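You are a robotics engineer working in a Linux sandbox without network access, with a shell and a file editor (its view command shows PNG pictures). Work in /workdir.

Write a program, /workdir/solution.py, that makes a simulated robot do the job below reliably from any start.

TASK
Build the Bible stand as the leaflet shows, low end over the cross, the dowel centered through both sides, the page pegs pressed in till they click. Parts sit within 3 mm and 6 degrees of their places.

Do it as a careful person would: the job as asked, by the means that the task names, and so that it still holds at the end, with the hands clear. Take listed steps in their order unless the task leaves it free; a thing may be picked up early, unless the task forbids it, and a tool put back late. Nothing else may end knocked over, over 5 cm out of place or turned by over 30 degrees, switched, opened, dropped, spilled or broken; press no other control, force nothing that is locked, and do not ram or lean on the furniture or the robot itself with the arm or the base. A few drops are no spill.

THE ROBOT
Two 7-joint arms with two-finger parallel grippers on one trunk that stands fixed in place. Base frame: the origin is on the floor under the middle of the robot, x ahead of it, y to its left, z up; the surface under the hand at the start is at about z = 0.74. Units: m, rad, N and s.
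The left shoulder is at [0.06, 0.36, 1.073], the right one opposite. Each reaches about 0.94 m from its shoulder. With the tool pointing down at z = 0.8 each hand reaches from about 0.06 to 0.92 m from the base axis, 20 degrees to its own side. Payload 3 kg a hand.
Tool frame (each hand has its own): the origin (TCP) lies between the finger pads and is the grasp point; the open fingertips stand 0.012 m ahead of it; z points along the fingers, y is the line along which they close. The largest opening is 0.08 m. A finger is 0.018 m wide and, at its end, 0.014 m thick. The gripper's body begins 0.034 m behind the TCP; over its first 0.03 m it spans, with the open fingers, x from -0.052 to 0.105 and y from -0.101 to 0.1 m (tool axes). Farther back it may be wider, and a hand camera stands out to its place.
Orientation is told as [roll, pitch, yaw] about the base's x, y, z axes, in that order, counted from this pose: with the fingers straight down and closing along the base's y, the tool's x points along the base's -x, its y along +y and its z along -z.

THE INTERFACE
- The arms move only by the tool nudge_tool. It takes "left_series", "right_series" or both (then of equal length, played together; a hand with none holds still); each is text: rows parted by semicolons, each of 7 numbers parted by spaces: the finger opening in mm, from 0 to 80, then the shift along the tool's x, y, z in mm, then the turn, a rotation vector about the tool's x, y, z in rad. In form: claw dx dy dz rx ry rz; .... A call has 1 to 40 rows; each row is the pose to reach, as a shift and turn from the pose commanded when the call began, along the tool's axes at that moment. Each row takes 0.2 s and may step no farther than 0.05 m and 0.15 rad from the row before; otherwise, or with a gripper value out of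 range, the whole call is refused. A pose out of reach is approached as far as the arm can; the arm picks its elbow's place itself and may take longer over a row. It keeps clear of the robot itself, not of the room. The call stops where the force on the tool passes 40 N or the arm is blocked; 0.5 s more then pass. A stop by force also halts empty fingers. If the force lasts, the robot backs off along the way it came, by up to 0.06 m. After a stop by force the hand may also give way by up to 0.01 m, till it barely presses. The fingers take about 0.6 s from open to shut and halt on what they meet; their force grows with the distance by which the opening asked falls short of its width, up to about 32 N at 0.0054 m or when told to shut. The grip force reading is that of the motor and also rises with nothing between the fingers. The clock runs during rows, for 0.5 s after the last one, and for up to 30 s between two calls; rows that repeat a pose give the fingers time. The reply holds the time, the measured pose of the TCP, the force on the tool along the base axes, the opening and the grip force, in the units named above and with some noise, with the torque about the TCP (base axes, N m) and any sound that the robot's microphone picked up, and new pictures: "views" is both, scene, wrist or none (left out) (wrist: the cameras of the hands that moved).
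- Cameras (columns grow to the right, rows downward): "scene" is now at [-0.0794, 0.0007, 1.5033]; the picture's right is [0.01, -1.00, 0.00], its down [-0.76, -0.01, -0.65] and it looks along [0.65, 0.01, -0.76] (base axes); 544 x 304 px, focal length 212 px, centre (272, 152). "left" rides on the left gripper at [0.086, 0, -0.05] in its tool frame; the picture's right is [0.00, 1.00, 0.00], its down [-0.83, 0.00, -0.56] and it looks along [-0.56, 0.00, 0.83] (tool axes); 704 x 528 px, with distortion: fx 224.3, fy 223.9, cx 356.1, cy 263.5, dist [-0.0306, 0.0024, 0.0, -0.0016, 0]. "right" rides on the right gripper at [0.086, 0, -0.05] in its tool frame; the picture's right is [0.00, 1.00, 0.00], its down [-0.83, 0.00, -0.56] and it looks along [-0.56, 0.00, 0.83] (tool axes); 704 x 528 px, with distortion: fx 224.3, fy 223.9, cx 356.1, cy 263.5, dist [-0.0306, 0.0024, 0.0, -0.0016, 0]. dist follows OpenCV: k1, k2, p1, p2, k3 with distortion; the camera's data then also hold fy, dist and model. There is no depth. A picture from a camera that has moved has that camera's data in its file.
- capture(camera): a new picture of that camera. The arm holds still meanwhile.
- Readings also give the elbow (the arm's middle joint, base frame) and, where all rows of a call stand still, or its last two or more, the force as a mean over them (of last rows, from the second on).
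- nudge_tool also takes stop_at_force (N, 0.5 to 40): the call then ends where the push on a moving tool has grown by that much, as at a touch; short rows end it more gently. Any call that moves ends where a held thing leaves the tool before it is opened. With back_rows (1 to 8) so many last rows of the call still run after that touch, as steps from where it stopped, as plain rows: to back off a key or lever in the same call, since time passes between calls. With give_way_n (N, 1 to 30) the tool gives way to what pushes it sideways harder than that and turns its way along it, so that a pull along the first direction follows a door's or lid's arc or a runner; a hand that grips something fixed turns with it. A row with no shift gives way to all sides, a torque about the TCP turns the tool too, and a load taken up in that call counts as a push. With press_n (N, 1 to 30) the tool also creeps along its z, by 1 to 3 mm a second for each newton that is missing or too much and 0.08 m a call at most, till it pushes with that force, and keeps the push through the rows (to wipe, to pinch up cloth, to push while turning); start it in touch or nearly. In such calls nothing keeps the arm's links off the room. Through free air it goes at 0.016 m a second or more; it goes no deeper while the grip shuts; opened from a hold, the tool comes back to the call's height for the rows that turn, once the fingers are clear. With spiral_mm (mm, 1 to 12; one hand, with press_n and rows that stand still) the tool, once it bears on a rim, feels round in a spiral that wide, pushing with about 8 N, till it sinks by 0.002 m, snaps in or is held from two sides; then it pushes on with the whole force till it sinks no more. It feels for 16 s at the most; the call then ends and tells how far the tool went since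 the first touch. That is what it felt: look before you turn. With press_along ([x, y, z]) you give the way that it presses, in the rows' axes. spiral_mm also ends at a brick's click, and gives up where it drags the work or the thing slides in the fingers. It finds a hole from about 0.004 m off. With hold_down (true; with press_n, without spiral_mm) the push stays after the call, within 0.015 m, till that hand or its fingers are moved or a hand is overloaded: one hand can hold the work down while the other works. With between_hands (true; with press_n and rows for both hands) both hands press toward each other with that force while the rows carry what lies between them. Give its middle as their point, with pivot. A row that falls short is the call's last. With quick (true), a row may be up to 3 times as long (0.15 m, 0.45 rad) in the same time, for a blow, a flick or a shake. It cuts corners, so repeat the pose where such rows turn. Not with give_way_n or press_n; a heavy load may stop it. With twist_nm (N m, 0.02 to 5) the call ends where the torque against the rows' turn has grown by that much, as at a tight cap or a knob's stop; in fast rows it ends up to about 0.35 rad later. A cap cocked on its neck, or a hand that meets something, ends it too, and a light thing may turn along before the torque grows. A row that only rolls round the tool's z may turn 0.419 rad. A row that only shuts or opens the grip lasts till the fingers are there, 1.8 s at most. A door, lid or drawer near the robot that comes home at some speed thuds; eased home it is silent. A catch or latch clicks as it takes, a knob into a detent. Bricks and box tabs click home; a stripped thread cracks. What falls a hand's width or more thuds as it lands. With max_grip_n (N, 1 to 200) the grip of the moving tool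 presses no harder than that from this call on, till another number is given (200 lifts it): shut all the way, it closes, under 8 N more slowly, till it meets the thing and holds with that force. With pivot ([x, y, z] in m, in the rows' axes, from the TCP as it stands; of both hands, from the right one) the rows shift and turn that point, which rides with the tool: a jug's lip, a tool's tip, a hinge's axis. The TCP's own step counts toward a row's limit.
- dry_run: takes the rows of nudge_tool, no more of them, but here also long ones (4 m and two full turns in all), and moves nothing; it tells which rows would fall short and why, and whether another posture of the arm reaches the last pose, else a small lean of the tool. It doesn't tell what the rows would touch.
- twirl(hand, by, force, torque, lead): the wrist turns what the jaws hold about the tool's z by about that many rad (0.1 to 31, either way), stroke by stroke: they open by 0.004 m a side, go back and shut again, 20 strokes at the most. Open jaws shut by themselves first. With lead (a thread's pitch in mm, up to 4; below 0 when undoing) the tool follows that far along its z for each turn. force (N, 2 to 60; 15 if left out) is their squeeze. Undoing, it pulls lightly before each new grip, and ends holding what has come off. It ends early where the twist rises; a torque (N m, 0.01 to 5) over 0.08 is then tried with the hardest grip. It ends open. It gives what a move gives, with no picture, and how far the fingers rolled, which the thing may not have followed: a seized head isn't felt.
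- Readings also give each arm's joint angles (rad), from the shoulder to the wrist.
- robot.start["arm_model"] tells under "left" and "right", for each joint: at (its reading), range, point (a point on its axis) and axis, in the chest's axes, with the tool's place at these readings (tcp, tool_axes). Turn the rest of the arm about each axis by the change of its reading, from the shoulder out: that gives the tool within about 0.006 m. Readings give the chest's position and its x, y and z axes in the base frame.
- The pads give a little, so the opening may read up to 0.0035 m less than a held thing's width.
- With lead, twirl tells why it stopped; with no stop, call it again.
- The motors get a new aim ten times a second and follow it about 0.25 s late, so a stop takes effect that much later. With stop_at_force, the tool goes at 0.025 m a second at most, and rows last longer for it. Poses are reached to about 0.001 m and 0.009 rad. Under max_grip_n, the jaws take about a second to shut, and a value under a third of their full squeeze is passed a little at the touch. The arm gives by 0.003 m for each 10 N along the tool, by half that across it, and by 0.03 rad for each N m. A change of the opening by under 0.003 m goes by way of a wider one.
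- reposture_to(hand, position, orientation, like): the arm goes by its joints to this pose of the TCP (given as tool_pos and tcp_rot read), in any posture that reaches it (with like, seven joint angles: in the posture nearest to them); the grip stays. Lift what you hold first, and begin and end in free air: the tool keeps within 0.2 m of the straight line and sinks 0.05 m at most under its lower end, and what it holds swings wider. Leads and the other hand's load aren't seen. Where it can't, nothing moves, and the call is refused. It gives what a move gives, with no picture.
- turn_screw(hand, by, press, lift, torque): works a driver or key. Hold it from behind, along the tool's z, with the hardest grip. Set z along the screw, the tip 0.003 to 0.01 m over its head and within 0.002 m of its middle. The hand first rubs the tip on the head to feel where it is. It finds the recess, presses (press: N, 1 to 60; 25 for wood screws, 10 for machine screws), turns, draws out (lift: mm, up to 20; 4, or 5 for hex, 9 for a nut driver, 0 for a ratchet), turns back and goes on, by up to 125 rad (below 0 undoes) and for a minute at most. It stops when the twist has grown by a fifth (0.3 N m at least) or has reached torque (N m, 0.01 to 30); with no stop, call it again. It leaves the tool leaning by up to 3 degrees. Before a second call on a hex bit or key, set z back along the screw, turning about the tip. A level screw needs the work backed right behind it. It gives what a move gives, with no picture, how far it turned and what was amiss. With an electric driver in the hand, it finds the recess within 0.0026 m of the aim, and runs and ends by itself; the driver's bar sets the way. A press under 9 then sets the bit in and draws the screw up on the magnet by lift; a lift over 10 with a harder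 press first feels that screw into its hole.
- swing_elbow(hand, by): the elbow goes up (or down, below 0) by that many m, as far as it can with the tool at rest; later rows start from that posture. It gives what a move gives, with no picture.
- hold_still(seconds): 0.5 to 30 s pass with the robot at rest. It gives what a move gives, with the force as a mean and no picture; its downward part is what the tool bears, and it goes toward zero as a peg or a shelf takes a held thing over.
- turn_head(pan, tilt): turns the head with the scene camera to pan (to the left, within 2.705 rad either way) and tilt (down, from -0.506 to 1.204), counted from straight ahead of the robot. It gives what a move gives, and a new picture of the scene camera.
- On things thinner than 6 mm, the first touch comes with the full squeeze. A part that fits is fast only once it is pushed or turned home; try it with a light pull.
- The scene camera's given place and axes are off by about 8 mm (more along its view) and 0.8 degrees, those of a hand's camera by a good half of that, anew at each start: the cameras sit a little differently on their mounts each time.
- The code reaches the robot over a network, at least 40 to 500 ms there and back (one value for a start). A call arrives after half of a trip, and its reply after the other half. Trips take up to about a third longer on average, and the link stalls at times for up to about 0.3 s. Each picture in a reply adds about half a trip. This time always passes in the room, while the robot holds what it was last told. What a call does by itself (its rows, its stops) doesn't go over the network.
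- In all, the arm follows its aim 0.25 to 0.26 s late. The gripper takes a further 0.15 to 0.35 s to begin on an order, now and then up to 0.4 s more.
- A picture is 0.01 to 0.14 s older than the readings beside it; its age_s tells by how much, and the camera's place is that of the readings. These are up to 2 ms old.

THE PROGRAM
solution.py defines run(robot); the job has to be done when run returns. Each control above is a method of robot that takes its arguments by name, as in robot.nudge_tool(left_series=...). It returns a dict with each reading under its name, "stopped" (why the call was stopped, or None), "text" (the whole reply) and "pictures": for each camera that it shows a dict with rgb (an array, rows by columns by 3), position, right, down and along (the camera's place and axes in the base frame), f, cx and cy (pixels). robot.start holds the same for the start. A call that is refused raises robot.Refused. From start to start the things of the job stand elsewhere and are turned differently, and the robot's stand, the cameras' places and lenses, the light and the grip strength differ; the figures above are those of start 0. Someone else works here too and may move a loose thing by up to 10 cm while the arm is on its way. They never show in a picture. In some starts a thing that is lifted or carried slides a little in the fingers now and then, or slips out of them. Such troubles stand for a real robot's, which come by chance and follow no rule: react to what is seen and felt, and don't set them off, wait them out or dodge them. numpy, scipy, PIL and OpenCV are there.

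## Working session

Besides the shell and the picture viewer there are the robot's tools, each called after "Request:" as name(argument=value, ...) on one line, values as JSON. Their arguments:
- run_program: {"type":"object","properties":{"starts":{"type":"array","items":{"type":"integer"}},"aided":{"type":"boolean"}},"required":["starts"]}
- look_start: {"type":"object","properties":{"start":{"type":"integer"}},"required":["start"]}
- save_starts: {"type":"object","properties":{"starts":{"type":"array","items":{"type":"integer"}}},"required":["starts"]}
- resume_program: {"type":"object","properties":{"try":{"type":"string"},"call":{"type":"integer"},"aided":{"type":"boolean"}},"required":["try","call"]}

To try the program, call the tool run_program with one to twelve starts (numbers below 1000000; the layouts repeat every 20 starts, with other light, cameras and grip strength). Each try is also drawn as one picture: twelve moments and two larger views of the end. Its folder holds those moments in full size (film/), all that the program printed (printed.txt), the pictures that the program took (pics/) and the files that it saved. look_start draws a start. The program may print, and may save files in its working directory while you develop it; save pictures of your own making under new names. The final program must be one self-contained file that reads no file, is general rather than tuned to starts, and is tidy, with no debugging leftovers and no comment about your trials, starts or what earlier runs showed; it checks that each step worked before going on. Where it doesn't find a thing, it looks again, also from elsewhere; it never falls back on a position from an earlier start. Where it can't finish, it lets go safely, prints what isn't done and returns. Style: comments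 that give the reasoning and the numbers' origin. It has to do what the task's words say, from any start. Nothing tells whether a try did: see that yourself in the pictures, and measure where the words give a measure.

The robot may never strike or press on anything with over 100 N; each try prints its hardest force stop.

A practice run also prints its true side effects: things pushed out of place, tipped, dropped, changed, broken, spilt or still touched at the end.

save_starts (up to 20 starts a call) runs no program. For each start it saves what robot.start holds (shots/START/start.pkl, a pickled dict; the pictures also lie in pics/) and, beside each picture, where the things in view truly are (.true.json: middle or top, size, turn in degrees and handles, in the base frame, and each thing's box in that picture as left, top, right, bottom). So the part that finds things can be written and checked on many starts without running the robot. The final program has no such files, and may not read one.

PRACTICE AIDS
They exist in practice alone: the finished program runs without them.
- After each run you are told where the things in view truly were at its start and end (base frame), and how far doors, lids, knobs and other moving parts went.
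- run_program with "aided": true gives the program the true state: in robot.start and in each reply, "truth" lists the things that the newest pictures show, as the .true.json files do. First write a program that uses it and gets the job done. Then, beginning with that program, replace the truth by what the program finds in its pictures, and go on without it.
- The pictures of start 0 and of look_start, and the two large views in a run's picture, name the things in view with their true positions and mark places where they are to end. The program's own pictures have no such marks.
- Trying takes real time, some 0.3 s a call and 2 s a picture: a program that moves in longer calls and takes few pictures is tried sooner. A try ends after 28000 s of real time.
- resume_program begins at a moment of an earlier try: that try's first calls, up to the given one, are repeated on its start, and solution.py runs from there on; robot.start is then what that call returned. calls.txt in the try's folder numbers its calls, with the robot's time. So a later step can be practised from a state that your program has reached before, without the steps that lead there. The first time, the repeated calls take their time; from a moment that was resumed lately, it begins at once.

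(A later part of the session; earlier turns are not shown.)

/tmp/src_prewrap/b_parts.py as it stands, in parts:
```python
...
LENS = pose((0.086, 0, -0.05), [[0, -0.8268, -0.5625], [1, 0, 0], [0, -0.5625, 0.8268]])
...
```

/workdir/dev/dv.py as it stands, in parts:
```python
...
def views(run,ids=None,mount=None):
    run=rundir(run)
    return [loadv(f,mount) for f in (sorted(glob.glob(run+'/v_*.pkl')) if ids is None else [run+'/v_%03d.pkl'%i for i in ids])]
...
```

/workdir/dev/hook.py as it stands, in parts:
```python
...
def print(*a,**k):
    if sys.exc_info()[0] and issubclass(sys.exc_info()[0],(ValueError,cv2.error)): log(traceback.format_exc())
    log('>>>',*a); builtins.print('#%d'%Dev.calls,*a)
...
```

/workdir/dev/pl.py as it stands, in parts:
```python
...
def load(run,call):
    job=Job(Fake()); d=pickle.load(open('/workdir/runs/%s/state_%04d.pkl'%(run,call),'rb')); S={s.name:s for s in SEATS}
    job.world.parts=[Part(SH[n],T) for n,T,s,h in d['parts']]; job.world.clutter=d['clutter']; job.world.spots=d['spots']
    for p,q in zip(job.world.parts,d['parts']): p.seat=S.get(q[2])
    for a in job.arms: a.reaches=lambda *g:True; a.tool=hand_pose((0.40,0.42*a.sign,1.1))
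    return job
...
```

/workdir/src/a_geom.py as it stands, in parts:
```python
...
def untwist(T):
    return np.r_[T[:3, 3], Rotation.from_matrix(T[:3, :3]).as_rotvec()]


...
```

```bash
cd /workdir; grep -v "truth err" runs/030_start123/log.txt | awk '/== left side  \(call 6[5-9]/,0' | grep -v " dry " | cut -c1-190 | head -190
```

```text
== left side  (call 669, t=1055) wall 1764 cpu 312
  pick 0.1s total 3 right side tcp [ 605.37 -359.92  820.26] ypr [-14.83 -14.81  -0.1 ] held at [ 8.   0.  66.4] cost 2.0 open 18 crowd 0.0
  locate #672 side+0 v[195] sup 0.70/0.69 x [ 1.5  -0.97  0.04] [0.01 0.05 0.08] seat [  10.37 -358.89   -8.07] [ -0.1    0.23 -19.32]
    slide #673 right asked [  0.1    0.42 -58.1 ] went [  0.3   1.3 -58.5] stop False F [ 0.36  0.09 -0.08] w 18.3
  locate #674 side+0 v[195, 196] sup 0.65/0.65 x [-0.81  0.46 -0.16] [ 0.   -0.04  0.06] seat [   9.64 -358.37   -8.23] [ -0.09   0.19 -19.26]
    settle #676 calls=2 miss [0.24 0.52 1.16] [-4.74  3.44  3.38]
    slide #677 right asked [  7.16  -2.51 -30.16] went [  7.6  -2.8 -30.9] stop False F [-0.01 -0.26 -0.42] w 18.3
    settle #678 calls=1 miss [ 0.44 -0.19  0.16] [-4.74  3.44  3.38]
    fingers #679 right 0 w 8.7 F [ 0.3   0.26 -0.1 ] q [ 0.08  0.41 -0.1   2.38 -0.25  0.12  0.49]
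    slide #680 right asked [ 0.  0. 30.] went [ 0.2 -0.1 31.1] stop False F [-0.23 -0.19  1.16] w 7.8
    carried #682 right at 0.90
  locate #685 plinth+0 v[197, 198] sup 0.62/0.62 x [ 0.49  0.95 -0.  ] [0.   0.   0.45] at [565.66 -65.75 762.  ] [-0.    0.    4.99]
  locate #685 side+0 v[197, 198] sup 0.28/0.30/0.33/0.53/0.25/0.27 x [10.37  0.12 29.73] [-0.09 -0.54  0.18] seat [-1.28  1.35 14.5 ] [ 0.25 -0.72 -0.53]
    settle #686 calls=1 miss [-0.32 -0.17 -0.71] [-4.13 -3.66  1.27]
      #687 t=1110.1 nud stopped in row 12 (right hand): touch
    slide #687 right asked [ -0.    -0.   -18.79] went [  0.2  -1.4 -14.7] stop True F [ 0.   0.3 -0.2] w 7.8
  locate #689 plinth+0 v[199, 200] sup 0.71/0.70 x [ 0.04 -0.27 -0.  ] [ 0.    0.   -0.07] at [565.72 -66.02 762.  ] [-0.    0.    4.92]
  locate #689 side+0 v[199, 200] sup 0.53/0.53/0.51/0.33/0.52/0.56 x [-2.86 -0.61  1.25] [-0.28  1.21  0.46] seat [ 0.61 -1.2  -0.15] [ 0.63  1.   -0.31]
    fingers #690 right 18 w 17.9 F [ 0.15 -0.13 -0.15] q [ 0.49  0.46  0.12  2.09 -0.45  0.4   0.9 ]
  locate #693 plinth+0 v[201, 202] sup 0.73/0.73 x [0.06 0.19 0.  ] [-0.    0.   -0.11] at [565.76 -65.82 762.  ] [-0.    0.    4.81]
  locate #693 side+0 v[201, 202] sup 0.63 x [ 0.37 -0.27  0.24] [-0.04  0.62  0.04] seat [ 0.37 -0.27  0.24] [-0.04  0.62  0.04]
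== right side  (call 693, t=1115) wall 1818 cpu 315
  pick 0.1s total 3 right side tcp [ 424.86 -416.76  820.16] ypr [ 24.81 -14.87   0.11] held at [ 8.   0.  66.4] cost 2.0 open 18 crowd 0.0
  locate #698 side+0 v[203] sup 0.70/0.70 x [ 0.43 -0.33  0.11] [ 0.    0.   -0.03] seat [-177.15 -275.91   -8.11] [ 0.11  0.13 20.  ]
    slide #699 right asked [  2.22   1.52 -60.84] went [  4.    1.9 -59.4] stop False F [0.12 0.03 0.21] w 17.9
  locate #700 side+0 v[203, 204] sup 0.71/0.71 x [ 0.16  0.02 -0.28] [-0.03  0.04  0.05] seat [-177.03 -275.93   -8.39] [ 0.1   0.17 20.04]
    settle #704 calls=4 miss [0.09 0.44 0.01] [1.94 2.75 0.34]
    slide #705 right asked [  6.85   2.84 -29.02] went [  5.7   2.3 -29. ] stop False F [ 0.12  0.03 -0.07] w 17.9
    settle #706 calls=1 miss [ 0.15 -0.34 -0.18] [2.45 1.75 2.27]
    fingers #707 right 0 w 8.5 F [ 0.05  0.01 -0.03] q [ 1.95 -0.21 -2.12  2.91  0.37 -0.09 -1.  ]
    slide #708 right asked [ 0.  0. 30.] went [-0.3  0.5 30.8] stop False F [-0.37  0.22 -0.84] w 8.5
    carried #710 right at 0.92
  locate #713 plinth+1 v[205, 206] sup 0.59/0.59 x [-0.22 -0.35  0.  ] [-0.    0.   -0.02] at [565.57 -66.19 762.  ] [-0.   0.   4.8]
  locate #713 side+0 v[205, 206] sup 0.65/0.65/0.65/0.38/0.65/0.54 x [-0.18 -0.21  0.4 ] [-0.18  0.02 -0.09] seat [-0.81 -1.   43.18] [0.04 0.12 0.69]
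    settle #716 calls=3 miss [ 0.14 -0.19 -0.52] [-1.67  2.14 -3.76]
      #717 t=1156.8 nud stopped in row 14 (right hand): touch
    slide #717 right asked [ -0.    -0.   -18.98] went [  0.4   0.6 -15.3] stop True F [-0.5  0.3 -0.2] w 8.5
  locate #719 plinth+1 v[207, 208] sup 0.58/0.58 x [0.3  0.03 0.  ] [-0.    0.    0.07] at [565.87 -66.13 762.  ] [-0.    0.    4.87]
  locate #719 side+0 v[207, 208] sup 0.67/0.68/0.67/0.29/0.67/0.55 x [-0.06 -0.25 -0.25] [ 0.24 -0.24 -0.04] seat [ 0.49  0.25 -0.1 ] [ 0.18 -0.12  0.01]
    fingers #720 right 18 w 18.8 F [-0.05  0.16 -0.05] q [ 0.56  0.43 -0.15  2.31 -0.14  0.16  0.49]
  locate #723 plinth+1 v[209, 210] sup 0.57/0.57 x [-0.21  0.07  0.  ] [ 0.    0.   -0.01] at [565.65 -66.08 762.  ] [-0.    0.    4.86]
  locate #723 side+0 v[209, 210] sup 0.68 x [ 0.91 -0.03 -0.25] [-0.16 -0.19 -0.08] seat [ 0.91 -0.03 -0.25] [-0.16 -0.19 -0.08]
== dowel  (call 723, t=1162) wall 1897 cpu 318
      #726 t=1170.2 rep right | l[-0.13 -0.67 -0.04  2.61 -0.02  1.2  -0.15] | r[-0.16 -0.67 -0.01  2.62 -0.01  1.19 -0.17]
  pick 0.4s total 4 right dowel tcp [397.44 -78.86 765.25] ypr [83.15 -5.66 -1.14] held at [ -8.08   0.   -81.2 ] cost 0.0 open 22 crowd 0.0
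  locate #729 dowel+0 v[211] sup 0.83/0.83 x [-0.    0.98 -0.03] [-0.    0.    0.23] seat [ -1.05 191.72  82.05] [11.62  0.57 10.96]
    slide #730 right asked [  3.12  -0.09 -60.33] went [  5.5  -0.8 -60.3] stop False F [0.16 0.02 0.08] w 21.9
  locate #731 dowel+0 v[211, 212] sup 0.76/0.76 x [ 0.37  0.22 -0.03] [ 0.02 -0.   -0.05] seat [ -0.94 191.35  82.24] [11.67  0.55 10.95]
    settle #734 calls=3 miss [ 0.18 -0.63 -0.02] [-1.22 -4.01 -2.62]
    slide #735 right asked [  0.76   3.5  -29.83] went [  0.1   3.4 -30.2] stop False F [ 0.13 -0.1  -0.04] w 21.9
    settle #738 calls=3 miss [0.14 0.2  0.03] [-1.22 -4.01 -2.62]
    fingers #739 right 0 w 8.8 F [0.   0.14 0.19] q [ 0.53  0.4   0.15  2.6   0.05  0.06 -0.84]
    slide #740 right asked [ 0.  0. 30.] went [ 1.2 -0.1 29.3] stop False F [-0.39 -0.13  0.  ] w 8.8
    carried #742 right at 0.92
  locate #747 plinth+2 v[213, 214, 215] sup 0.62/0.62 x [2.77 0.1  0.  ] [ 0.    0.   -0.26] at [568.4  -65.75 762.  ] [-0.   0.   4.6]
  locate #747 dowel+0 v[213, 214, 215] sup 0.79/0.79/0.73/0.46/0.79/0.79 x [ 0.46 -0.34 -0.09] [ 0.07 -0.1   0.21] seat [  -1.13    4.03 -175.68] [ 0.22 -0.13 -0.19]
    settle #750 calls=3 miss [ 0.06  1.03 -0.49] [ 3.63 -2.32  3.41]
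    slide #751 right asked [-0.76  8.94  0.  ] went [-1.1  8.4  0.6] stop False F [-0.23 -0.02  0.  ] w 8.8
  locate #756 plinth+2 v[216, 217, 218] sup 0.60/0.60 x [-0.3  -0.23  0.  ] [ 0.    0.   -0.15] at [568.11 -66.   762.  ] [-0.    0.    4.45]
  locate #756 dowel+0 v[216, 217, 218] sup 0.80/0.80/0.71/0.47/0.80/0.80 x [ 1.02  0.36 -0.09] [-0.07 -0.27 -0.23] seat [  -0.27    0.88 -153.34] [-0.11 -0.43 -0.14]
    slide #757 right asked [-5.06 59.79  0.  ] went [-5.1 60.3 -0.4] stop False F [-0.72 -0.35 -0.12] w 8.8
  locate #762 plinth+2 v[219, 220, 221] sup 0.64/0.64 x [ 0.8  -0.44  0.  ] [0.   0.   0.05] at [568.94 -66.37 762.  ] [0.   0.   4.51]
  locate #762 dowel+0 v[219, 220, 221] sup 0.77/0.76/0.77/0.48/0.72/0.47 x [-0.06 -0.88 -0.04] [ 0.13 -0.51  0.1 ] seat [ -0.83   0.86 -92.55] [ 0.16 -0.9  -0.26]
    slide #763 right asked [-3.96 46.38  0.  ] went [-3.8 46.1  0.1] stop False F [-1.12 -0.26 -0.05] w 8.8
  locate #768 plinth+2 v[222, 223, 224] sup 0.59/0.59 x [0.02 0.26 0.  ] [ 0.   -0.    0.05] at [568.95 -66.11 762.  ] [0.   0.   4.55]
  locate #768 dowel+0 v[222, 223, 224] sup 0.74/0.75/0.61/0.43/0.74/0.74 x [ 0.34  0.93 -0.52] [-0.13 -0.91  0.03] seat [ -2.71   1.94 -46.78] [ 0.16 -1.82 -0.13]
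    fingers #769 right 19 w 18.5 F [-0.04 -0.04 -0.16] q [ 0.33  0.51  0.    2.24  0.31  0.17 -1.64]
  locate #775 plinth+2 v[225, 226, 227] sup 0.61/0.61 x [-0.21 -0.07  0.  ] [0.   0.   0.03] at [568.74 -66.2  762.  ] [0.   0.   4.58]
  locate #775 dowel+0 v[225, 226, 227] sup 0.59/0.64 x [ 0.76 -0.86 -0.27] [-3.1   7.96 -0.19] seat [  0.67   1.75 -46.96] [-3.    6.12 -0.44]
    settle #778 calls=2 miss [ 0.75 -0.32 -0.65] [-3.52 -0.64 -0.37]
    slide #779 right asked [  5.87  -2.34 -28.49] went [  6.   -2.  -28.3] stop False F [0.45 0.   0.09] w 21.8
    settle #779 calls=0 miss [0.13 0.34 0.19] [-3.52 -0.64 -0.37]
    fingers #780 right 0 w 8.9 F [-1.23 -0.22  0.07] q [ 0.64  0.58 -0.17  2.09 -0.27  0.34 -0.94]
      #781 t=1262.1 nud left hand out of reach, approached as far as the arm can: row 5 (row 5: the arm would meet the other arm; short by 0.007 m and 0.035 rad) | l[-0.47  0.07  1.17  2.57 
  locate #785 plinth+2 v[228, 229, 230] sup 0.62/0.62 x [ 0.87 -0.53  0.  ] [ 0.   -0.    0.24] at [569.65 -66.65 762.  ] [0.   0.   4.82]
  locate #785 dowel+0 v[228, 229, 230] sup 0.74/0.74/0.73/0.64/0.63/0.74 x [ 0.02 -0.12 -1.41] [ 0.01 -0.3   0.23] seat [ -1.29   2.93 -46.06] [-2.4   5.88 -0.07]
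    settle #788 calls=3 miss [-0.24  0.61 -0.  ] [-1.27  2.2  -4.25]
      #789 t=1270.5 nud stopped in row 7 (right hand): touch
    slide #789 right asked [-0.84  9.33  0.  ] went [-1.6  4.7  0.2] stop True F [-0.1 -1.   0.2] w 8.8
      #790 t=1272.4 nud left hand out of reach, approached as far as the arm can: row 6 (row 6: the arm would meet the other arm; short by 0.016 m and 0.087 rad) | l[-0.56  0.06  1.25  2.58 
  locate #794 plinth+2 v[231, 232, 233] sup 0.60/0.60 x [2.29 2.13 0.  ] [-0.    0.    1.16] at [571.76 -64.33 762.  ] [0.   0.   5.98]
  locate #794 dowel+0 v[231, 232, 233] sup 0.77/0.76/0.75/0.61/0.66/0.50 x [ 0.   -0.23  0.21] [ 0.01  1.82 -0.23] seat [ -1.24   2.7  -29.76] [-0.37  1.03 -0.11]
    settle #795 calls=1 miss [-1.1   0.99  0.19] [1.98 8.31 5.75]
      #796 t=1278.4 nud stopped in row 7 (right hand): touch
    slide #796 right asked [-0.93  8.85  0.  ] went [-0.7  4.2  0.4] stop True F [ 0.5 -1.   0.8] w 8.8
      #797 t=1280.2 nud left hand out of reach, approached as far as the arm can: row 6 (row 6: the arm would meet the other arm; short by 0.016 m and 0.087 rad) | l[-0.5   0.07  1.2   2.57 
  locate #801 plinth+2 v[234, 235, 236] sup 0.53/0.47 x [1.21 1.39 0.  ] [-0.    0.    0.75] at [572.82 -62.82 762.  ] [0.   0.   6.73]
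  locate #801 dowel+0 v[234, 235, 236] sup 0.80/0.80/0.80/0.63/0.64/0.65 x [-0.   -0.27  0.19] [ 0.01  0.68 -0.09] seat [ -1.64   2.53 -28.9 ] [ 0.13  0.61 -0.23]
    settle #802 calls=1 miss [-0.81  1.03  0.81] [4.19 6.12 5.12]
    slide #803 right asked [-1.04  8.82  0.  ] went [-0.7  5.5  0.9] stop False F [ 0.68 -1.69  0.28] w 8.8
      #804 t=1288.2 nud left hand out of reach, approached as far as the arm can: row 5 (row 5: the arm would meet the other arm; short by 0.006 m and 0.035 rad) | l[-0.55  0.04  1.24  2.58 
  locate #808 plinth+2 v[237, 238, 239] sup 0.51/0.44 x [0.29 2.15 0.  ] [-0.    0.    0.57] at [572.85 -60.66 762.  ] [-0.   0.   7.3]
  locate #808 dowel+0 v[237, 238, 239] sup 0.80/0.81/0.80/0.55/0.67/0.59 x [-0.01  0.31  0.13] [-0.01 -0.06  0.18] seat [ -1.99   2.52 -27.91] [ 0.29 -0.28 -0.32]
    settle #809 calls=1 miss [-1.64  1.09  0.04] [-5.13 -2.77  5.3 ]
    slide #810 right asked [-1.11  8.64  0.  ] went [-0.8  4.8  0.6] stop False F [ 0.54 -1.67  0.1 ] w 8.8
      #811 t=1296.2 nud left hand out of reach, approached as far as the arm can: row 5 (row 5: the arm would meet the other arm; short by 0.005 m and 0.035 rad) | l[-0.57  0.06  1.26  2.58 
  locate #815 plinth+2 v[240, 241, 242] sup 0.54/0.47 x [0.88 1.47 0.  ] [-0.    0.    0.93] at [573.54 -59.09 762.  ] [-0.    0.    8.23]
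  locate #815 dowel+0 v[240, 241, 242] sup 0.77/0.76/0.63/0.53/0.54/0.64 x [-0.06  0.24 -0.73] [-0.01  0.82  0.1 ] seat [ -1.75   2.5  -27.87] [1.01 0.26 0.21]
    settle #816 calls=1 miss [-1.6   1.37  0.71] [-3.21  5.72  8.35]
      #817 t=1302.3 nud stopped in row 7 (right hand): touch
    slide #817 right asked [-1.22  8.32  0.  ] went [-0.9  4.7  0.4] stop True F [-0.6 -1.8 -0.3] w 8.8
      #818 t=1304.2 nud left hand out of reach, approached as far as the arm can: row 6 (row 6: the arm would meet the other arm; short by 0.017 m and 0.105 rad) | l[-0.56  0.06  1.25  2.57 
  locate #822 plinth+2 v[243, 244, 245] sup 0.52/0.51 x [ 0.62  2.12 -0.  ] [-0.    0.    0.73] at [573.85 -56.9  762.  ] [-0.    0.    8.96]
  locate #822 dowel+0 v[243, 244, 245] sup 0.72/0.73/0.72/0.46/0.61/0.73 x [-0.01 -0.02 -0.21] [-0.    0.89 -0.08] seat [ -1.18   2.47 -28.38] [-0.19  0.51  0.1 ]
    settle #823 calls=1 miss [-0.86  1.02  0.66] [0.33 2.8  2.09]
    slide #824 right asked [-1.42  8.74  0.  ] went [-1.5  5.4  0.7] stop False F [ 0.42 -2.47  0.04] w 8.8
      #825 t=1312.4 nud left hand out of reach, approached as far as the arm can: row 5 (row 5: the arm would meet the other arm; short by 0.004 m and 0.017 rad) | l[-0.54  0.06  1.23  2.57 
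  locate #829 plinth+2 v[246, 247, 248] sup 0.55/0.56 x [ 1.42  1.22 -0.  ] [-0.   0.   1.1] at [575.06 -55.47 762.  ] [-0.    0.   10.06]
  locate #829 dowel+0 v[246, 247, 248] sup 0.75/0.74/0.76/0.67/0.69/0.73 x [ 0.   -0.23  0.23] [-0.01  0.21 -0.25] seat [ -2.8    2.66 -27.07] [ 0.   -0.42 -0.07]
    settle #830 calls=1 miss [-1.02  0.64  0.1 ] [ 0.28  4.8  -0.61]
    slide #831 right asked [-1.65  9.03  0.  ] went [-1.8  6.1  0.3] stop False F [ 0.94 -1.85 -0.13] w 8.8
      #832 t=1320.7 nud left hand out of reach, approached as far as the arm can: row 5 (row 5: the arm would meet the other arm; short by 0.005 m and 0.035 rad) | l[-0.53  0.05  1.23  2.57 
  locate #836 plinth+2 v[249, 250, 251] sup 0.54/0.47 x [ 1.07  2.54 -0.  ] [-0.    0.    0.92] at [575.67 -52.78 762.  ] [-0.    0.   10.98]
  locate #836 dowel+0 v[249, 250, 251] sup 0.73/0.74/0.70/0.49/0.63/0.70 x [-0.02  0.14 -0.23] [0.01 0.74 0.16] seat [ -1.56   2.86 -28.1 ] [ 0.06  0.12 -0.06]
    settle #837 calls=1 miss [-1.26  0.77  0.2 ] [1.39 5.83 4.32]
    slide #838 right asked [-1.77  8.82  0.  ] went [-1.5  5.9  0.1] stop False F [ 0.67 -1.81  0.36] w 8.8
      #839 t=1328.7 nud left hand out of reach, approached as far as the arm can: row 5 (row 5: the arm would meet the other arm; short by 0.005 m and 0.035 rad) | l[-0.58  0.05  1.28  2.57 
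  locate #843 plinth+2 v[252, 253, 254] sup 0.52/0.44 x [ 0.7   2.25 -0.  ] [-0.    0.    0.66] at [575.93 -50.44 762.  ] [-0.    0.   11.64]
  locate #843 dowel+0 v[252, 253, 254] sup 0.65/0.66/0.58/0.45/0.61/0.59 x [-0.03 -0.12 -0.26] [-0.01  0.57 -0.13] seat [ -1.46   2.48 -27.67] [ 0.37  0.48 -0.17]
    settle #844 calls=1 miss [-0.35  0.33 -0.11] [3.09 8.37 1.04]
    slide #845 right asked [-2.    9.39  0.  ] went [-2.3  7.   0.9] stop False F [ 0.15 -1.5   0.43] w 8.8
      #846 t=1336.9 nud left hand out of reach, approached as far as the arm can: row 5 (row 5: the arm would meet the other arm; short by 0.005 m and 0.035 rad) | l[-0.61  0.06  1.3   2.57 
  locate #850 plinth+2 v[255, 256, 257] sup 0.53/0.51 x [ 1.11  2.65 -0.  ] [-0.    0.    1.43] at [576.49 -47.62 762.  ] [-0.    0.   13.06]
  locate #850 dowel+0 v[255, 256, 257] sup 0.70/0.70/0.66/0.59/0.55/0.66 x [-0.01 -0.03 -0.06] [-0.    0.47 -0.04] seat [ -1.76   2.35 -27.88] [0.4  0.04 0.25]
    settle #851 calls=1 miss [-1.31  0.53  0.48] [-4.07  4.59  1.48]
    slide #852 right asked [-2.13  8.92  0.  ] went [-2.9  4.7  1.3] stop False F [ 0.64 -1.63  0.31] w 8.8
      #853 t=1345.0 nud left hand out of reach, approached as far as the arm can: row 5 (row 5: the arm would meet the other arm; short by 0.004 m and 0.017 rad) | l[-0.6   0.05  1.3   2.57 
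  locate #857 plinth+2 v[258, 259, 260] sup 0.61/0.62 x [ 0.86  0.85 -0.  ] [-0.    0.    0.88] at [577.14 -46.6  762.  ] [-0.    0.   13.95]
  locate #857 dowel+0 v[258, 259, 260] sup 0.66/0.67/0.67/0.61/0.63/0.71 x [-0.02  0.06 -0.2 ] [ 0.01 -0.07  0.11] seat [ -2.8    3.5  -27.06] [-0.48 -0.88  0.1 ]
    settle #858 calls=1 miss [-1.63  1.11  0.45] [-4.34 -0.4  -0.24]
      #859 t=1351.1 nud stopped in row 8 (right hand): touch
    slide #859 right asked [-2.1   8.26  0.  ] went [-1.3  3.8  0.3] stop True F [-0.18 -4.46  0.4 ] w 8.8
      #860 t=1352.7 nud left hand out of reach, approached as far as the arm can: row 5 (row 5: the arm would meet the other arm; short by 0.005 m and 0.035 rad) | l[-0.55  0.06  1.25  2.56 
  locate #864 plinth+2 v[261, 262, 263] sup 0.56/0.58 x [ 1.09  0.81 -0.  ] [-0.    0.    0.64] at [577.99 -45.55 762.  ] [-0.    0.   14.58]
  locate #864 dowel+0 v[261, 262, 263] sup 0.68/0.66/0.66/0.64/0.60/0.64 x [-0.07  0.06 -0.63] [0.01 0.9  0.1 ] seat [ -1.74   2.65 -28.08] [-0.26 -0.37 -0.01]
    settle #865 calls=1 miss [-1.34  1.26  1.15] [-4.77  7.33 -2.36]
    slide #866 right asked [-2.19  8.15  0.  ] went [-2.4  4.2  0.6] stop False F [ 1.62 -1.97 -0.27] w 8.8
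>>> At the dowel: the dowel does not go into its hole.
    fingers #868 right 19 w 18.7 F [ 0.01 -0.24  0.07] q [ 0.27  0.64  0.23  2.04 -0.14  0.25 -1.31]
== survey  (call 870, t=1371) wall 2297 cpu 336
  review [('plinth', '0.78', True), ('side', '0.59', True), ('side', '0.60', True)]
  find_all v264-277 16s missing {}
== dowel  (call 900, t=1415) wall 2373 cpu 359
      #902 t=1442.0 swi left | left hand out of reach, approached as far as the arm can: row 1 | l[-1.   -0.26  1.9   1.82 -0.14  1.16  1.44] | r[-0.15 -0.67 -0.03  2.62 -0.01  1.19 -0.16]
  locate #906 plinth+2 v[278, 279, 280] sup 0.60/0.60 x [0.87 0.14 0.  ] [ 0.   -0.   -0.09] at [575.   -42.57 762.  ] [ 0.    0.   16.05]
  locate #906 dowel+0 v[278, 279, 280] sup 0.84/0.85 x [-0.22 -0.51 -0.31] [-0.13 -0.58  0.  ] seat [  5.08   1.25 -27.83] [ -8.08  -0.96 -85.42]
    settle #910 calls=3 miss [ 0.66 -0.29  0.09] [ 1.44  3.04 -0.34]
    slide #911 right asked [  6.55  -1.92 -29.13] went [  6.   -2.4 -29. ] stop False F [0.06 0.05 0.26] w 21.5
    settle #914 calls=3 miss [-0.25 -0.18  0.13] [ 1.44  3.04 -0.34]
    fingers #915 right 0 w 8.5 F [0.01 0.16 0.05] q [ 0.39  0.64  0.1   1.97 -0.62  0.41 -0.85]
      #916 t=1466.7 nud left hand out of reach, approached as far as the arm can: row 6 (row 6: the arm would meet the other arm; short by 0.024 m and 0.07 rad) | l[-1.03  0.59  1.87  2.45 -
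  locate #920 plinth+2 v[281, 282, 283] sup 0.69/0.69 x [ 2.65 -1.32  0.  ] [ 0.    0.   -0.18] at [577.91 -43.11 762.  ] [ 0.    0.   15.87]
  locate #920 dowel+0 v[281, 282, 283] sup 0.83/0.83/0.83/0.60/0.83/0.68 x [-0.23 -0.54 -1.49] [ 0.04 -1.45 -0.21] seat [  2.9    3.41 -25.71] [-2.05  6.66 -0.33]
    settle #926 calls=6 miss [-0.51  0.   -0.04] [ 4.21  1.59 -2.54]
      #927 t=1477.9 nud stopped in row 8 (right hand): touch
    slide #927 right asked [-2.75  9.46  0.  ] went [-2.7  5.3  0.7] stop True F [-0.1 -0.7 -0.3] w 8.5
      #928 t=1479.7 nud left hand out of reach, approached as far as the arm can: row 6 (row 6: the arm would meet the other arm; short by 0.009 m and 0.052 rad) | l[-0.65  0.53  1.46  2.42 
  locate #932 plinth+2 v[284, 285, 286] sup 0.60/0.60 x [1.42 0.08 0.  ] [ 0.   -0.    0.81] at [579.26 -42.64 762.  ] [ 0.    0.   16.69]
  locate #932 dowel+0 v[284, 285, 286] sup 0.75/0.75/0.75/0.59/0.75/0.68 x [-0.25 -0.23  0.42] [0.01 1.43 0.03] seat [ -1.18   2.73 -26.3 ] [-0.53 -0.38 -0.14]
    settle #933 calls=1 miss [-1.58  1.5   0.9 ] [ 2.4  -1.4   0.84]
    slide #934 right asked [-2.37  7.75  0.  ] went [-2.8  6.1  0.9] stop False F [ 0.43 -0.32  0.18] w 8.5
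      #935 t=1488.0 nud left hand out of reach, approached as far as the arm can: row 6 (row 6: the arm would meet the other arm; short by 0.004 m and 0.017 rad) | l[-0.68  0.54  1.47  2.43 
  locate #939 plinth+2 v[287, 288, 289] sup 0.45/0.48 x [-2.97 -3.65  0.  ] [ 0.    0.   -2.08] at [577.47 -47.   762.  ] [ 0.    0.   14.61]
  locate #939 dowel+0 v[287, 288, 289] sup 0.70/0.70/0.70/0.48/0.65/0.57 x [-0.14  0.18 -0.55] [-0.01 -0.36  0.23] seat [ -1.74  -1.59 -18.21] [-3.06 -2.01  0.25]
    slide #940 right asked [-4.17 15.84  0.  ] went [-4.7 15.7  0. ] stop False F [-0.62 -0.21 -0.33] w 8.5
      #941 t=1495.0 nud left hand out of reach, approached as far as the arm can: row 6 (row 6: the arm would meet the other arm; short by 0.019 m and 0.087 rad) | l[-0.71  0.52  1.49  2.45 
  locate #945 plinth+2 v[290, 291, 292] sup 0.48/0.44 x [-0.36  0.07  0.  ] [0.   0.   0.04] at [577.1  -47.02 762.  ] [ 0.    0.   14.65]
  locate #945 dowel+0 v[290, 291, 292] sup 0.65/0.68/0.68/0.45/0.61/0.54 x [ 0.53 -0.15  0.09] [ 0.01  0.45 -0.05] seat [-1.49 -1.34 -2.57] [-3.27 -1.6   0.23]
    fingers #946 right 18 w 18.5 F [-0.08  0.08  0.12] q [ 0.23  0.65  0.26  1.99 -0.5   0.35 -1.  ]
      #952 t=1516.3 swi left | left hand out of reach, approached as far as the arm can: row 1 | l[-2.74  0.75  2.65  2.6  -0.34  1.25  0.15] | r[-0.38 -0.67  0.18  2.61  0.12  1.19 -0.29]
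      #953 t=1522.3 rep left | l[-0.17 -0.67 -0.    2.62 -0.    1.19 -0.17] | r[-0.38 -0.67  0.18  2.61  0.12  1.19 -0.29]
  locate #955 plinth+2 v[293, 294] sup 0.31/0.46 x [ 3.12  3.77 -0.  ] [0.   0.   2.39] at [579.16 -42.59 762.  ] [ 0.    0.   17.04]
  locate #955 dowel+0 v[293, 294] sup 0.58 x [ 0.14  0.44 -5.77] [-0.01 -0.   -0.  ] seat [ 0.14  0.44 -8.34] [-0.01 -0.    0.  ]
    settle #959 calls=3 miss [ 0.52 -0.5   0.03] [1.55 4.52 2.15]
    slide #960 right asked [  5.44   2.34 -29.38] went [  4.8   2.4 -28.5] stop False F [ 0.08 -0.23 -0.47] w 21.4
    settle #963 calls=3 miss [ 0.26  0.26 -0.12] [1.55 4.52 2.15]
    fingers #964 right 0 w 8.7 F [-1.19 -0.33  0.06] q [-0.05  0.73  0.54  1.95 -0.89  0.47 -0.74]
    slide #965 right asked [-2.48  8.08  0.  ] went [-2.8  7.8  0.1] stop False F [0.18 0.05 0.14] w 8.7
    fingers #966 right 19 w 18.6 F [-0.25 -0.18 -0.12] q [-0.04  0.74  0.54  1.94 -0.89  0.48 -0.73]
      #969 t=1556.5 rep right | l[-0.17 -0.67 -0.    2.62 -0.    1.19 -0.17] | r[-0.17 -0.67 -0.01  2.62 -0.    1.19 -0.17]
  locate #974 plinth+2 v[295, 296] sup 0.48/0.48 x [ 1.38  0.24 -0.  ] [ 0.   -0.    0.03] at [580.41 -41.96 762.  ] [ 0.    0.   17.07]
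  locate #974 dowel+0 v[295, 296] sup 0.56 x [ 0.07 -0.4  -0.29] [ 0.11 -0.04 -0.  ] seat [ 0.07 -0.4  -0.46] [ 0.11 -0.04 -0.  ]
>>> BAD 2.9 0.2 29.2 144.2 148.2 164.6 251.7 150.1 210.2 t=1568 wall 2562 cpu 365 pics 296
```

```bash
cd /workdir/dev; ls -d ../runs/*/ | wc -l; for r in ../runs/02[3-7]_* ../runs/030*; do echo -n "$(basename $r):$(ls $r | grep -c '^v_') "; done; echo; cat > t61.py <<'E'
from dv import *
import time
run='../runs/030_start123'
for f in sorted(glob.glob(run+'/state_*.pkl'))[1:]:
    d=pickle.load(open(f,'rb')); print(f[-8:-4],*[(h,(untwist(a['mount'])*1e3).round(1).tolist()) for h,a in d['arms'].items()])
print({h:(np.mean(a['offsets'],0)*1e3,np.std(a['offsets'],0)*1e3) for h,a in d['arms'].items()})
for r in sorted(glob.glob('../runs/026_*'))[:6]:
    d=pickle.load(open(sorted(glob.glob(r+'/state_*.pkl'))[-1],'rb')); print(r[-8:],{h:(np.mean(a['offsets'],0)*1e3,np.std(a['offsets'],0)*1e3) for h,a in d['arms'].items()})
V=views(run,[17,18]); print([t for t in V[0].d['truth'] if 'plinth' in t['name']])
E
python3 t61.py
```

```text
120
023_start26:149 024_start14:159 024_start22:122 024_start26:169 024_start30:168 024_start39:145 024_start41:138 024_start43:141 024_start44:182 024_start47:172 024_start49:124 024_start51:154 024_start8:122 025_start14:119 025_start26:124 025_start30:126 025_start47:122 025_start52:121 025_start53:119 025_start55:122 025_start56:400 025_start57:125 025_start58:121 025_start60:122 025_start65:140 026_start56:124 026_start61:126 026_start62:128 026_start63:182 026_start64:170 026_start66:130 026_start67:122 026_start68:122 026_start69:128 026_start71:122 026_start72:127 026_start75:124 027_start69:30 030_start123:296 
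0033 ('left', [0.1, 8.8, -0.8, 8.3, -11.7, 0.0]) ('right', [0.4, -4.1, 6.4, 4.6, -5.1, -4.7])
0104 ('left', [0.1, 8.8, -0.8, 8.3, -11.7, 0.0]) ('right', [0.4, -4.1, 6.4, 4.6, -5.1, -4.7])
0134 ('left', [-0.4, 9.4, 0.2, 8.6, -10.1, -2.6]) ('right', [0.7, -3.8, 5.9, 4.8, -6.1, -5.4])
0221 ('left', [-0.4, 9.4, 0.2, 8.6, -10.1, -2.6]) ('right', [0.7, -3.8, 5.9, 4.8, -6.1, -5.4])
0251 ('left', [-0.3, 9.7, 0.4, 9.2, -10.4, -2.8]) ('right', [0.6, -3.6, 5.7, 5.3, -5.9, -5.5])
0322 ('left', [-0.3, 9.7, 0.4, 9.2, -10.4, -2.8]) ('right', [0.6, -3.6, 5.7, 5.3, -5.9, -5.5])
0353 ('left', [0.0, 9.9, 0.3, 9.4, -11.0, -2.7]) ('right', [0.8, -3.4, 5.6, 5.5, -6.3, -5.8])
0423 ('left', [0.0, 9.9, 0.3, 9.4, -11.0, -2.7]) ('right', [0.8, -3.4, 5.6, 5.5, -6.3, -5.8])
0453 ('left', [-0.3, 9.7, 0.2, 9.2, -10.1, -3.1]) ('right', [0.7, -3.4, 5.5, 5.6, -5.9, -5.7])
0533 ('left', [-0.3, 9.7, 0.2, 9.2, -10.1, -3.1]) ('right', [0.7, -3.4, 5.5, 5.6, -5.9, -5.7])
0563 ('left', [-0.2, 10.6, 0.5, 10.9, -10.7, -2.9]) ('right', [0.9, -3.3, 5.4, 5.6, -6.6, -6.0])
0638 ('left', [-0.2, 10.6, 0.5, 10.9, -10.7, -2.9]) ('right', [0.9, -3.3, 5.4, 5.6, -6.6, -6.0])
0669 ('left', [0.2, 10.4, 0.4, 10.9, -11.7, -2.3]) ('right', [0.6, -3.4, 5.4, 5.5, -5.7, -5.8])
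0693 ('left', [0.2, 10.4, 0.4, 10.9, -11.7, -2.3]) ('right', [0.6, -3.4, 5.4, 5.5, -5.7, -5.8])
0723 ('left', [0.2, 10.4, 0.4, 10.9, -11.7, -2.3]) ('right', [0.6, -3.4, 5.4, 5.5, -5.7, -5.8])
0870 ('left', [0.2, 10.4, 0.4, 10.9, -11.7, -2.3]) ('right', [0.6, -3.4, 5.4, 5.5, -5.7, -5.8])
0900 ('left', [0.1, 11.0, 0.8, 12.6, -11.4, -4.6]) ('right', [0.1, -3.7, 5.6, 4.3, -4.2, -5.7])
{'left': (array([-2.77,  2.22, -3.77]), array([1.51, 2.51, 1.58])), 'right': (array([-0.74, -1.1 ,  0.43]), array([0.22, 0.19, 0.17]))}
_start56 {'left': (array([-0.43, -0.43, -0.16]), array([0.21, 0.21, 0.18])), 'right': (array([1.11, 1.05, 0.43]), array([0.17, 0.23, 0.17]))}
_start61 {'left': (array([ 0.29,  0.37, -0.06]), array([0.21, 0.21, 0.2 ])), 'right': (array([-1.52, -0.02,  0.44]), array([0.22, 0.19, 0.15]))}
_start62 {'left': (array([ 0.26,  0.41, -0.04]), array([0.17, 0.23, 0.19])), 'right': (array([-1.69, -0.23,  0.47]), array([0.21, 0.25, 0.16]))}
_start63 {'left': (array([-0.22,  0.53,  0.02]), array([0.23, 0.21, 0.17])), 'right': (array([-0.38, -1.31,  0.44]), array([0.23, 0.21, 0.16]))}
_start64 {'left': (array([-0.51, -0.23, -0.01]), array([0.22, 0.25, 0.17])), 'right': (array([1.09, 0.34, 0.51]), array([0.19, 0.2 , 0.18]))}
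_start66 {'left': (array([ 0.3 ,  0.43, -0.13]), array([0.19, 0.19, 0.2 ])), 'right': (array([-1.68, -0.56,  0.39]), array([0.2 , 0.19, 0.18]))}
[{'name': 'stand plinth', 'centre': [0.568, -0.067, 0.751], 'size': [0.2, 0.16, 0.022], 'yaw': -86.0, 'tilt': 0, 'foot_top_z': [0.74, 0.762]}]
```

```bash
cd /workdir/dev; cat > t62.py <<'E'
from dv import *
def offs(run,hand):
    d=pickle.load(open(sorted(glob.glob(run+'/state_*.pkl'))[-1],'rb')); O=np.array(d['arms'][hand]['offsets'])
    D=[pickle.load(open(f,'rb')) for f in sorted(glob.glob(run+'/v_*.pkl'))]; D=[x for x in D if x['hand']==hand][:len(O)]
    return O,np.array([x['tools'][hand] for x in D]),np.array([x['nominal'] for x in D]),D
run='../runs/030_start123'
for hand in ('left','right'):
    O,T,N,D=offs(run,hand)
    A=np.concatenate([np.c_[np.eye(3),t[:3,:3]] for t in T]); x,*_=np.linalg.lstsq(A,O.ravel(),rcond=None)
    print(hand,'base',x[:3]*1e3,'tool',x[3:]*1e3,'res',(O.ravel()-A@x).std()*1e3)
    R=np.array([untwist(inv(t@LENS)@n)[3:] for t,n in zip(T,N)]); print(' rot',R.mean(0)*1e3,R.std(0)*1e3, D[0]['focal'],D[0]['centre'],D[0]['dist'])
    for o,t,r in list(zip(O,T,R))[:10]: print('   ',o*1e3,t[:3,:3].T@o*1e3,r*1e3)
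E
python3 t62.py; python3 - <<'E'
import glob,json
for s in range(100,124):
    r=glob.glob('/workdir/runs/02[89]_start%d/pics'%s)[0]; 
    print(s, sorted(glob.glob(r+'/*'))[:4]); break
E
```

```text
left base [-0.01  0.38 -0.43] tool [5.01 0.01 2.82] res 0.1579405845185699
 rot [ 1.41 -1.   -1.56] [1.21 1.04 1.01] [224.3 223.9] [355.6 263. ] [-0.03  0.    0.   -0.    0.  ]
    [-5.62  0.52 -1.39] [4.85 0.5  3.17] [ 2.17 -0.95 -0.53]
    [-1.09  5.35 -3.14] [5.51 0.36 3.04] [ 0.49 -2.94 -0.83]
    [-0.41  6.18 -0.37] [ 5.2  -0.42  3.37] [-2.1  -2.93 -1.63]
    [-4.28  2.57 -3.42] [5.18 0.55 3.08] [ 1.58 -1.32 -0.85]
    [-5.48  0.41 -2.3 ] [4.88 0.37 3.4 ] [ 2.13 -1.07 -1.18]
    [-3.04 -3.98 -2.94] [4.64 0.23 3.49] [2.83 0.49 0.11]
    [-5.04 -2.91 -0.88] [4.93 0.49 3.17] [ 3.26 -0.26 -1.49]
    [-1.77  3.7  -4.95] [5.67 0.23 3.02] [ 0.9  -1.96 -2.03]
    [-1.77  3.6  -4.95] [5.59 0.18 3.06] [ 1.   -1.88 -2.41]
    [-1.77  3.5  -4.95] [5.5  0.13 3.09] [ 1.03 -1.95 -2.27]
right base [-0.53 -1.07  0.11] tool [ 0.22  0.03 -0.38] res 0.1565264397626118
 rot [ 2.17  0.11 -0.43] [0.95 1.55 1.1 ] [224.3 223.9] [355.6 263. ] [-0.03  0.    0.   -0.    0.  ]
    [-0.67 -1.02  0.34] [ 0.74 -1.03 -0.1 ] [ 3.75 -1.26  0.46]
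    [-0.88 -1.3   0.34] [ 1.48  0.51 -0.35] [1.32 0.55 0.31]
    [-0.36 -1.21  0.68] [ 1.39  0.36 -0.01] [0.78 2.54 0.04]
    [-0.76 -1.3   0.3 ] [ 1.22 -0.85 -0.38] [3.3  0.1  0.36]
    [-0.58 -1.07  0.46] [ 0.66 -1.07 -0.32] [ 2.46 -1.44 -1.54]
    [-0.71 -0.95  0.42] [-0.32 -1.13 -0.46] [ 1.46 -1.44 -2.23]
    [-0.14 -1.02  0.46] [-0.23 -0.92 -0.62] [ 2.35 -2.58 -0.15]
    [-0.64 -0.92  0.53] [ 0.07 -1.05 -0.66] [ 1.1  -0.1  -0.87]
    [-1.14 -0.92  0.43] [ 0.54 -1.17 -0.82] [ 1.1  -0.45 -0.94]
    [-0.98 -1.08  0.33] [ 0.73 -1.03 -0.82] [ 3.34 -0.04 -1.11]
100 ['/workdir/runs/028_start100/pics/000_left.json', '/workdir/runs/028_start100/pics/000_left.png', '/workdir/runs/028_start100/pics/000_right.json', '/workdir/runs/028_start100/pics/000_right.png']
```

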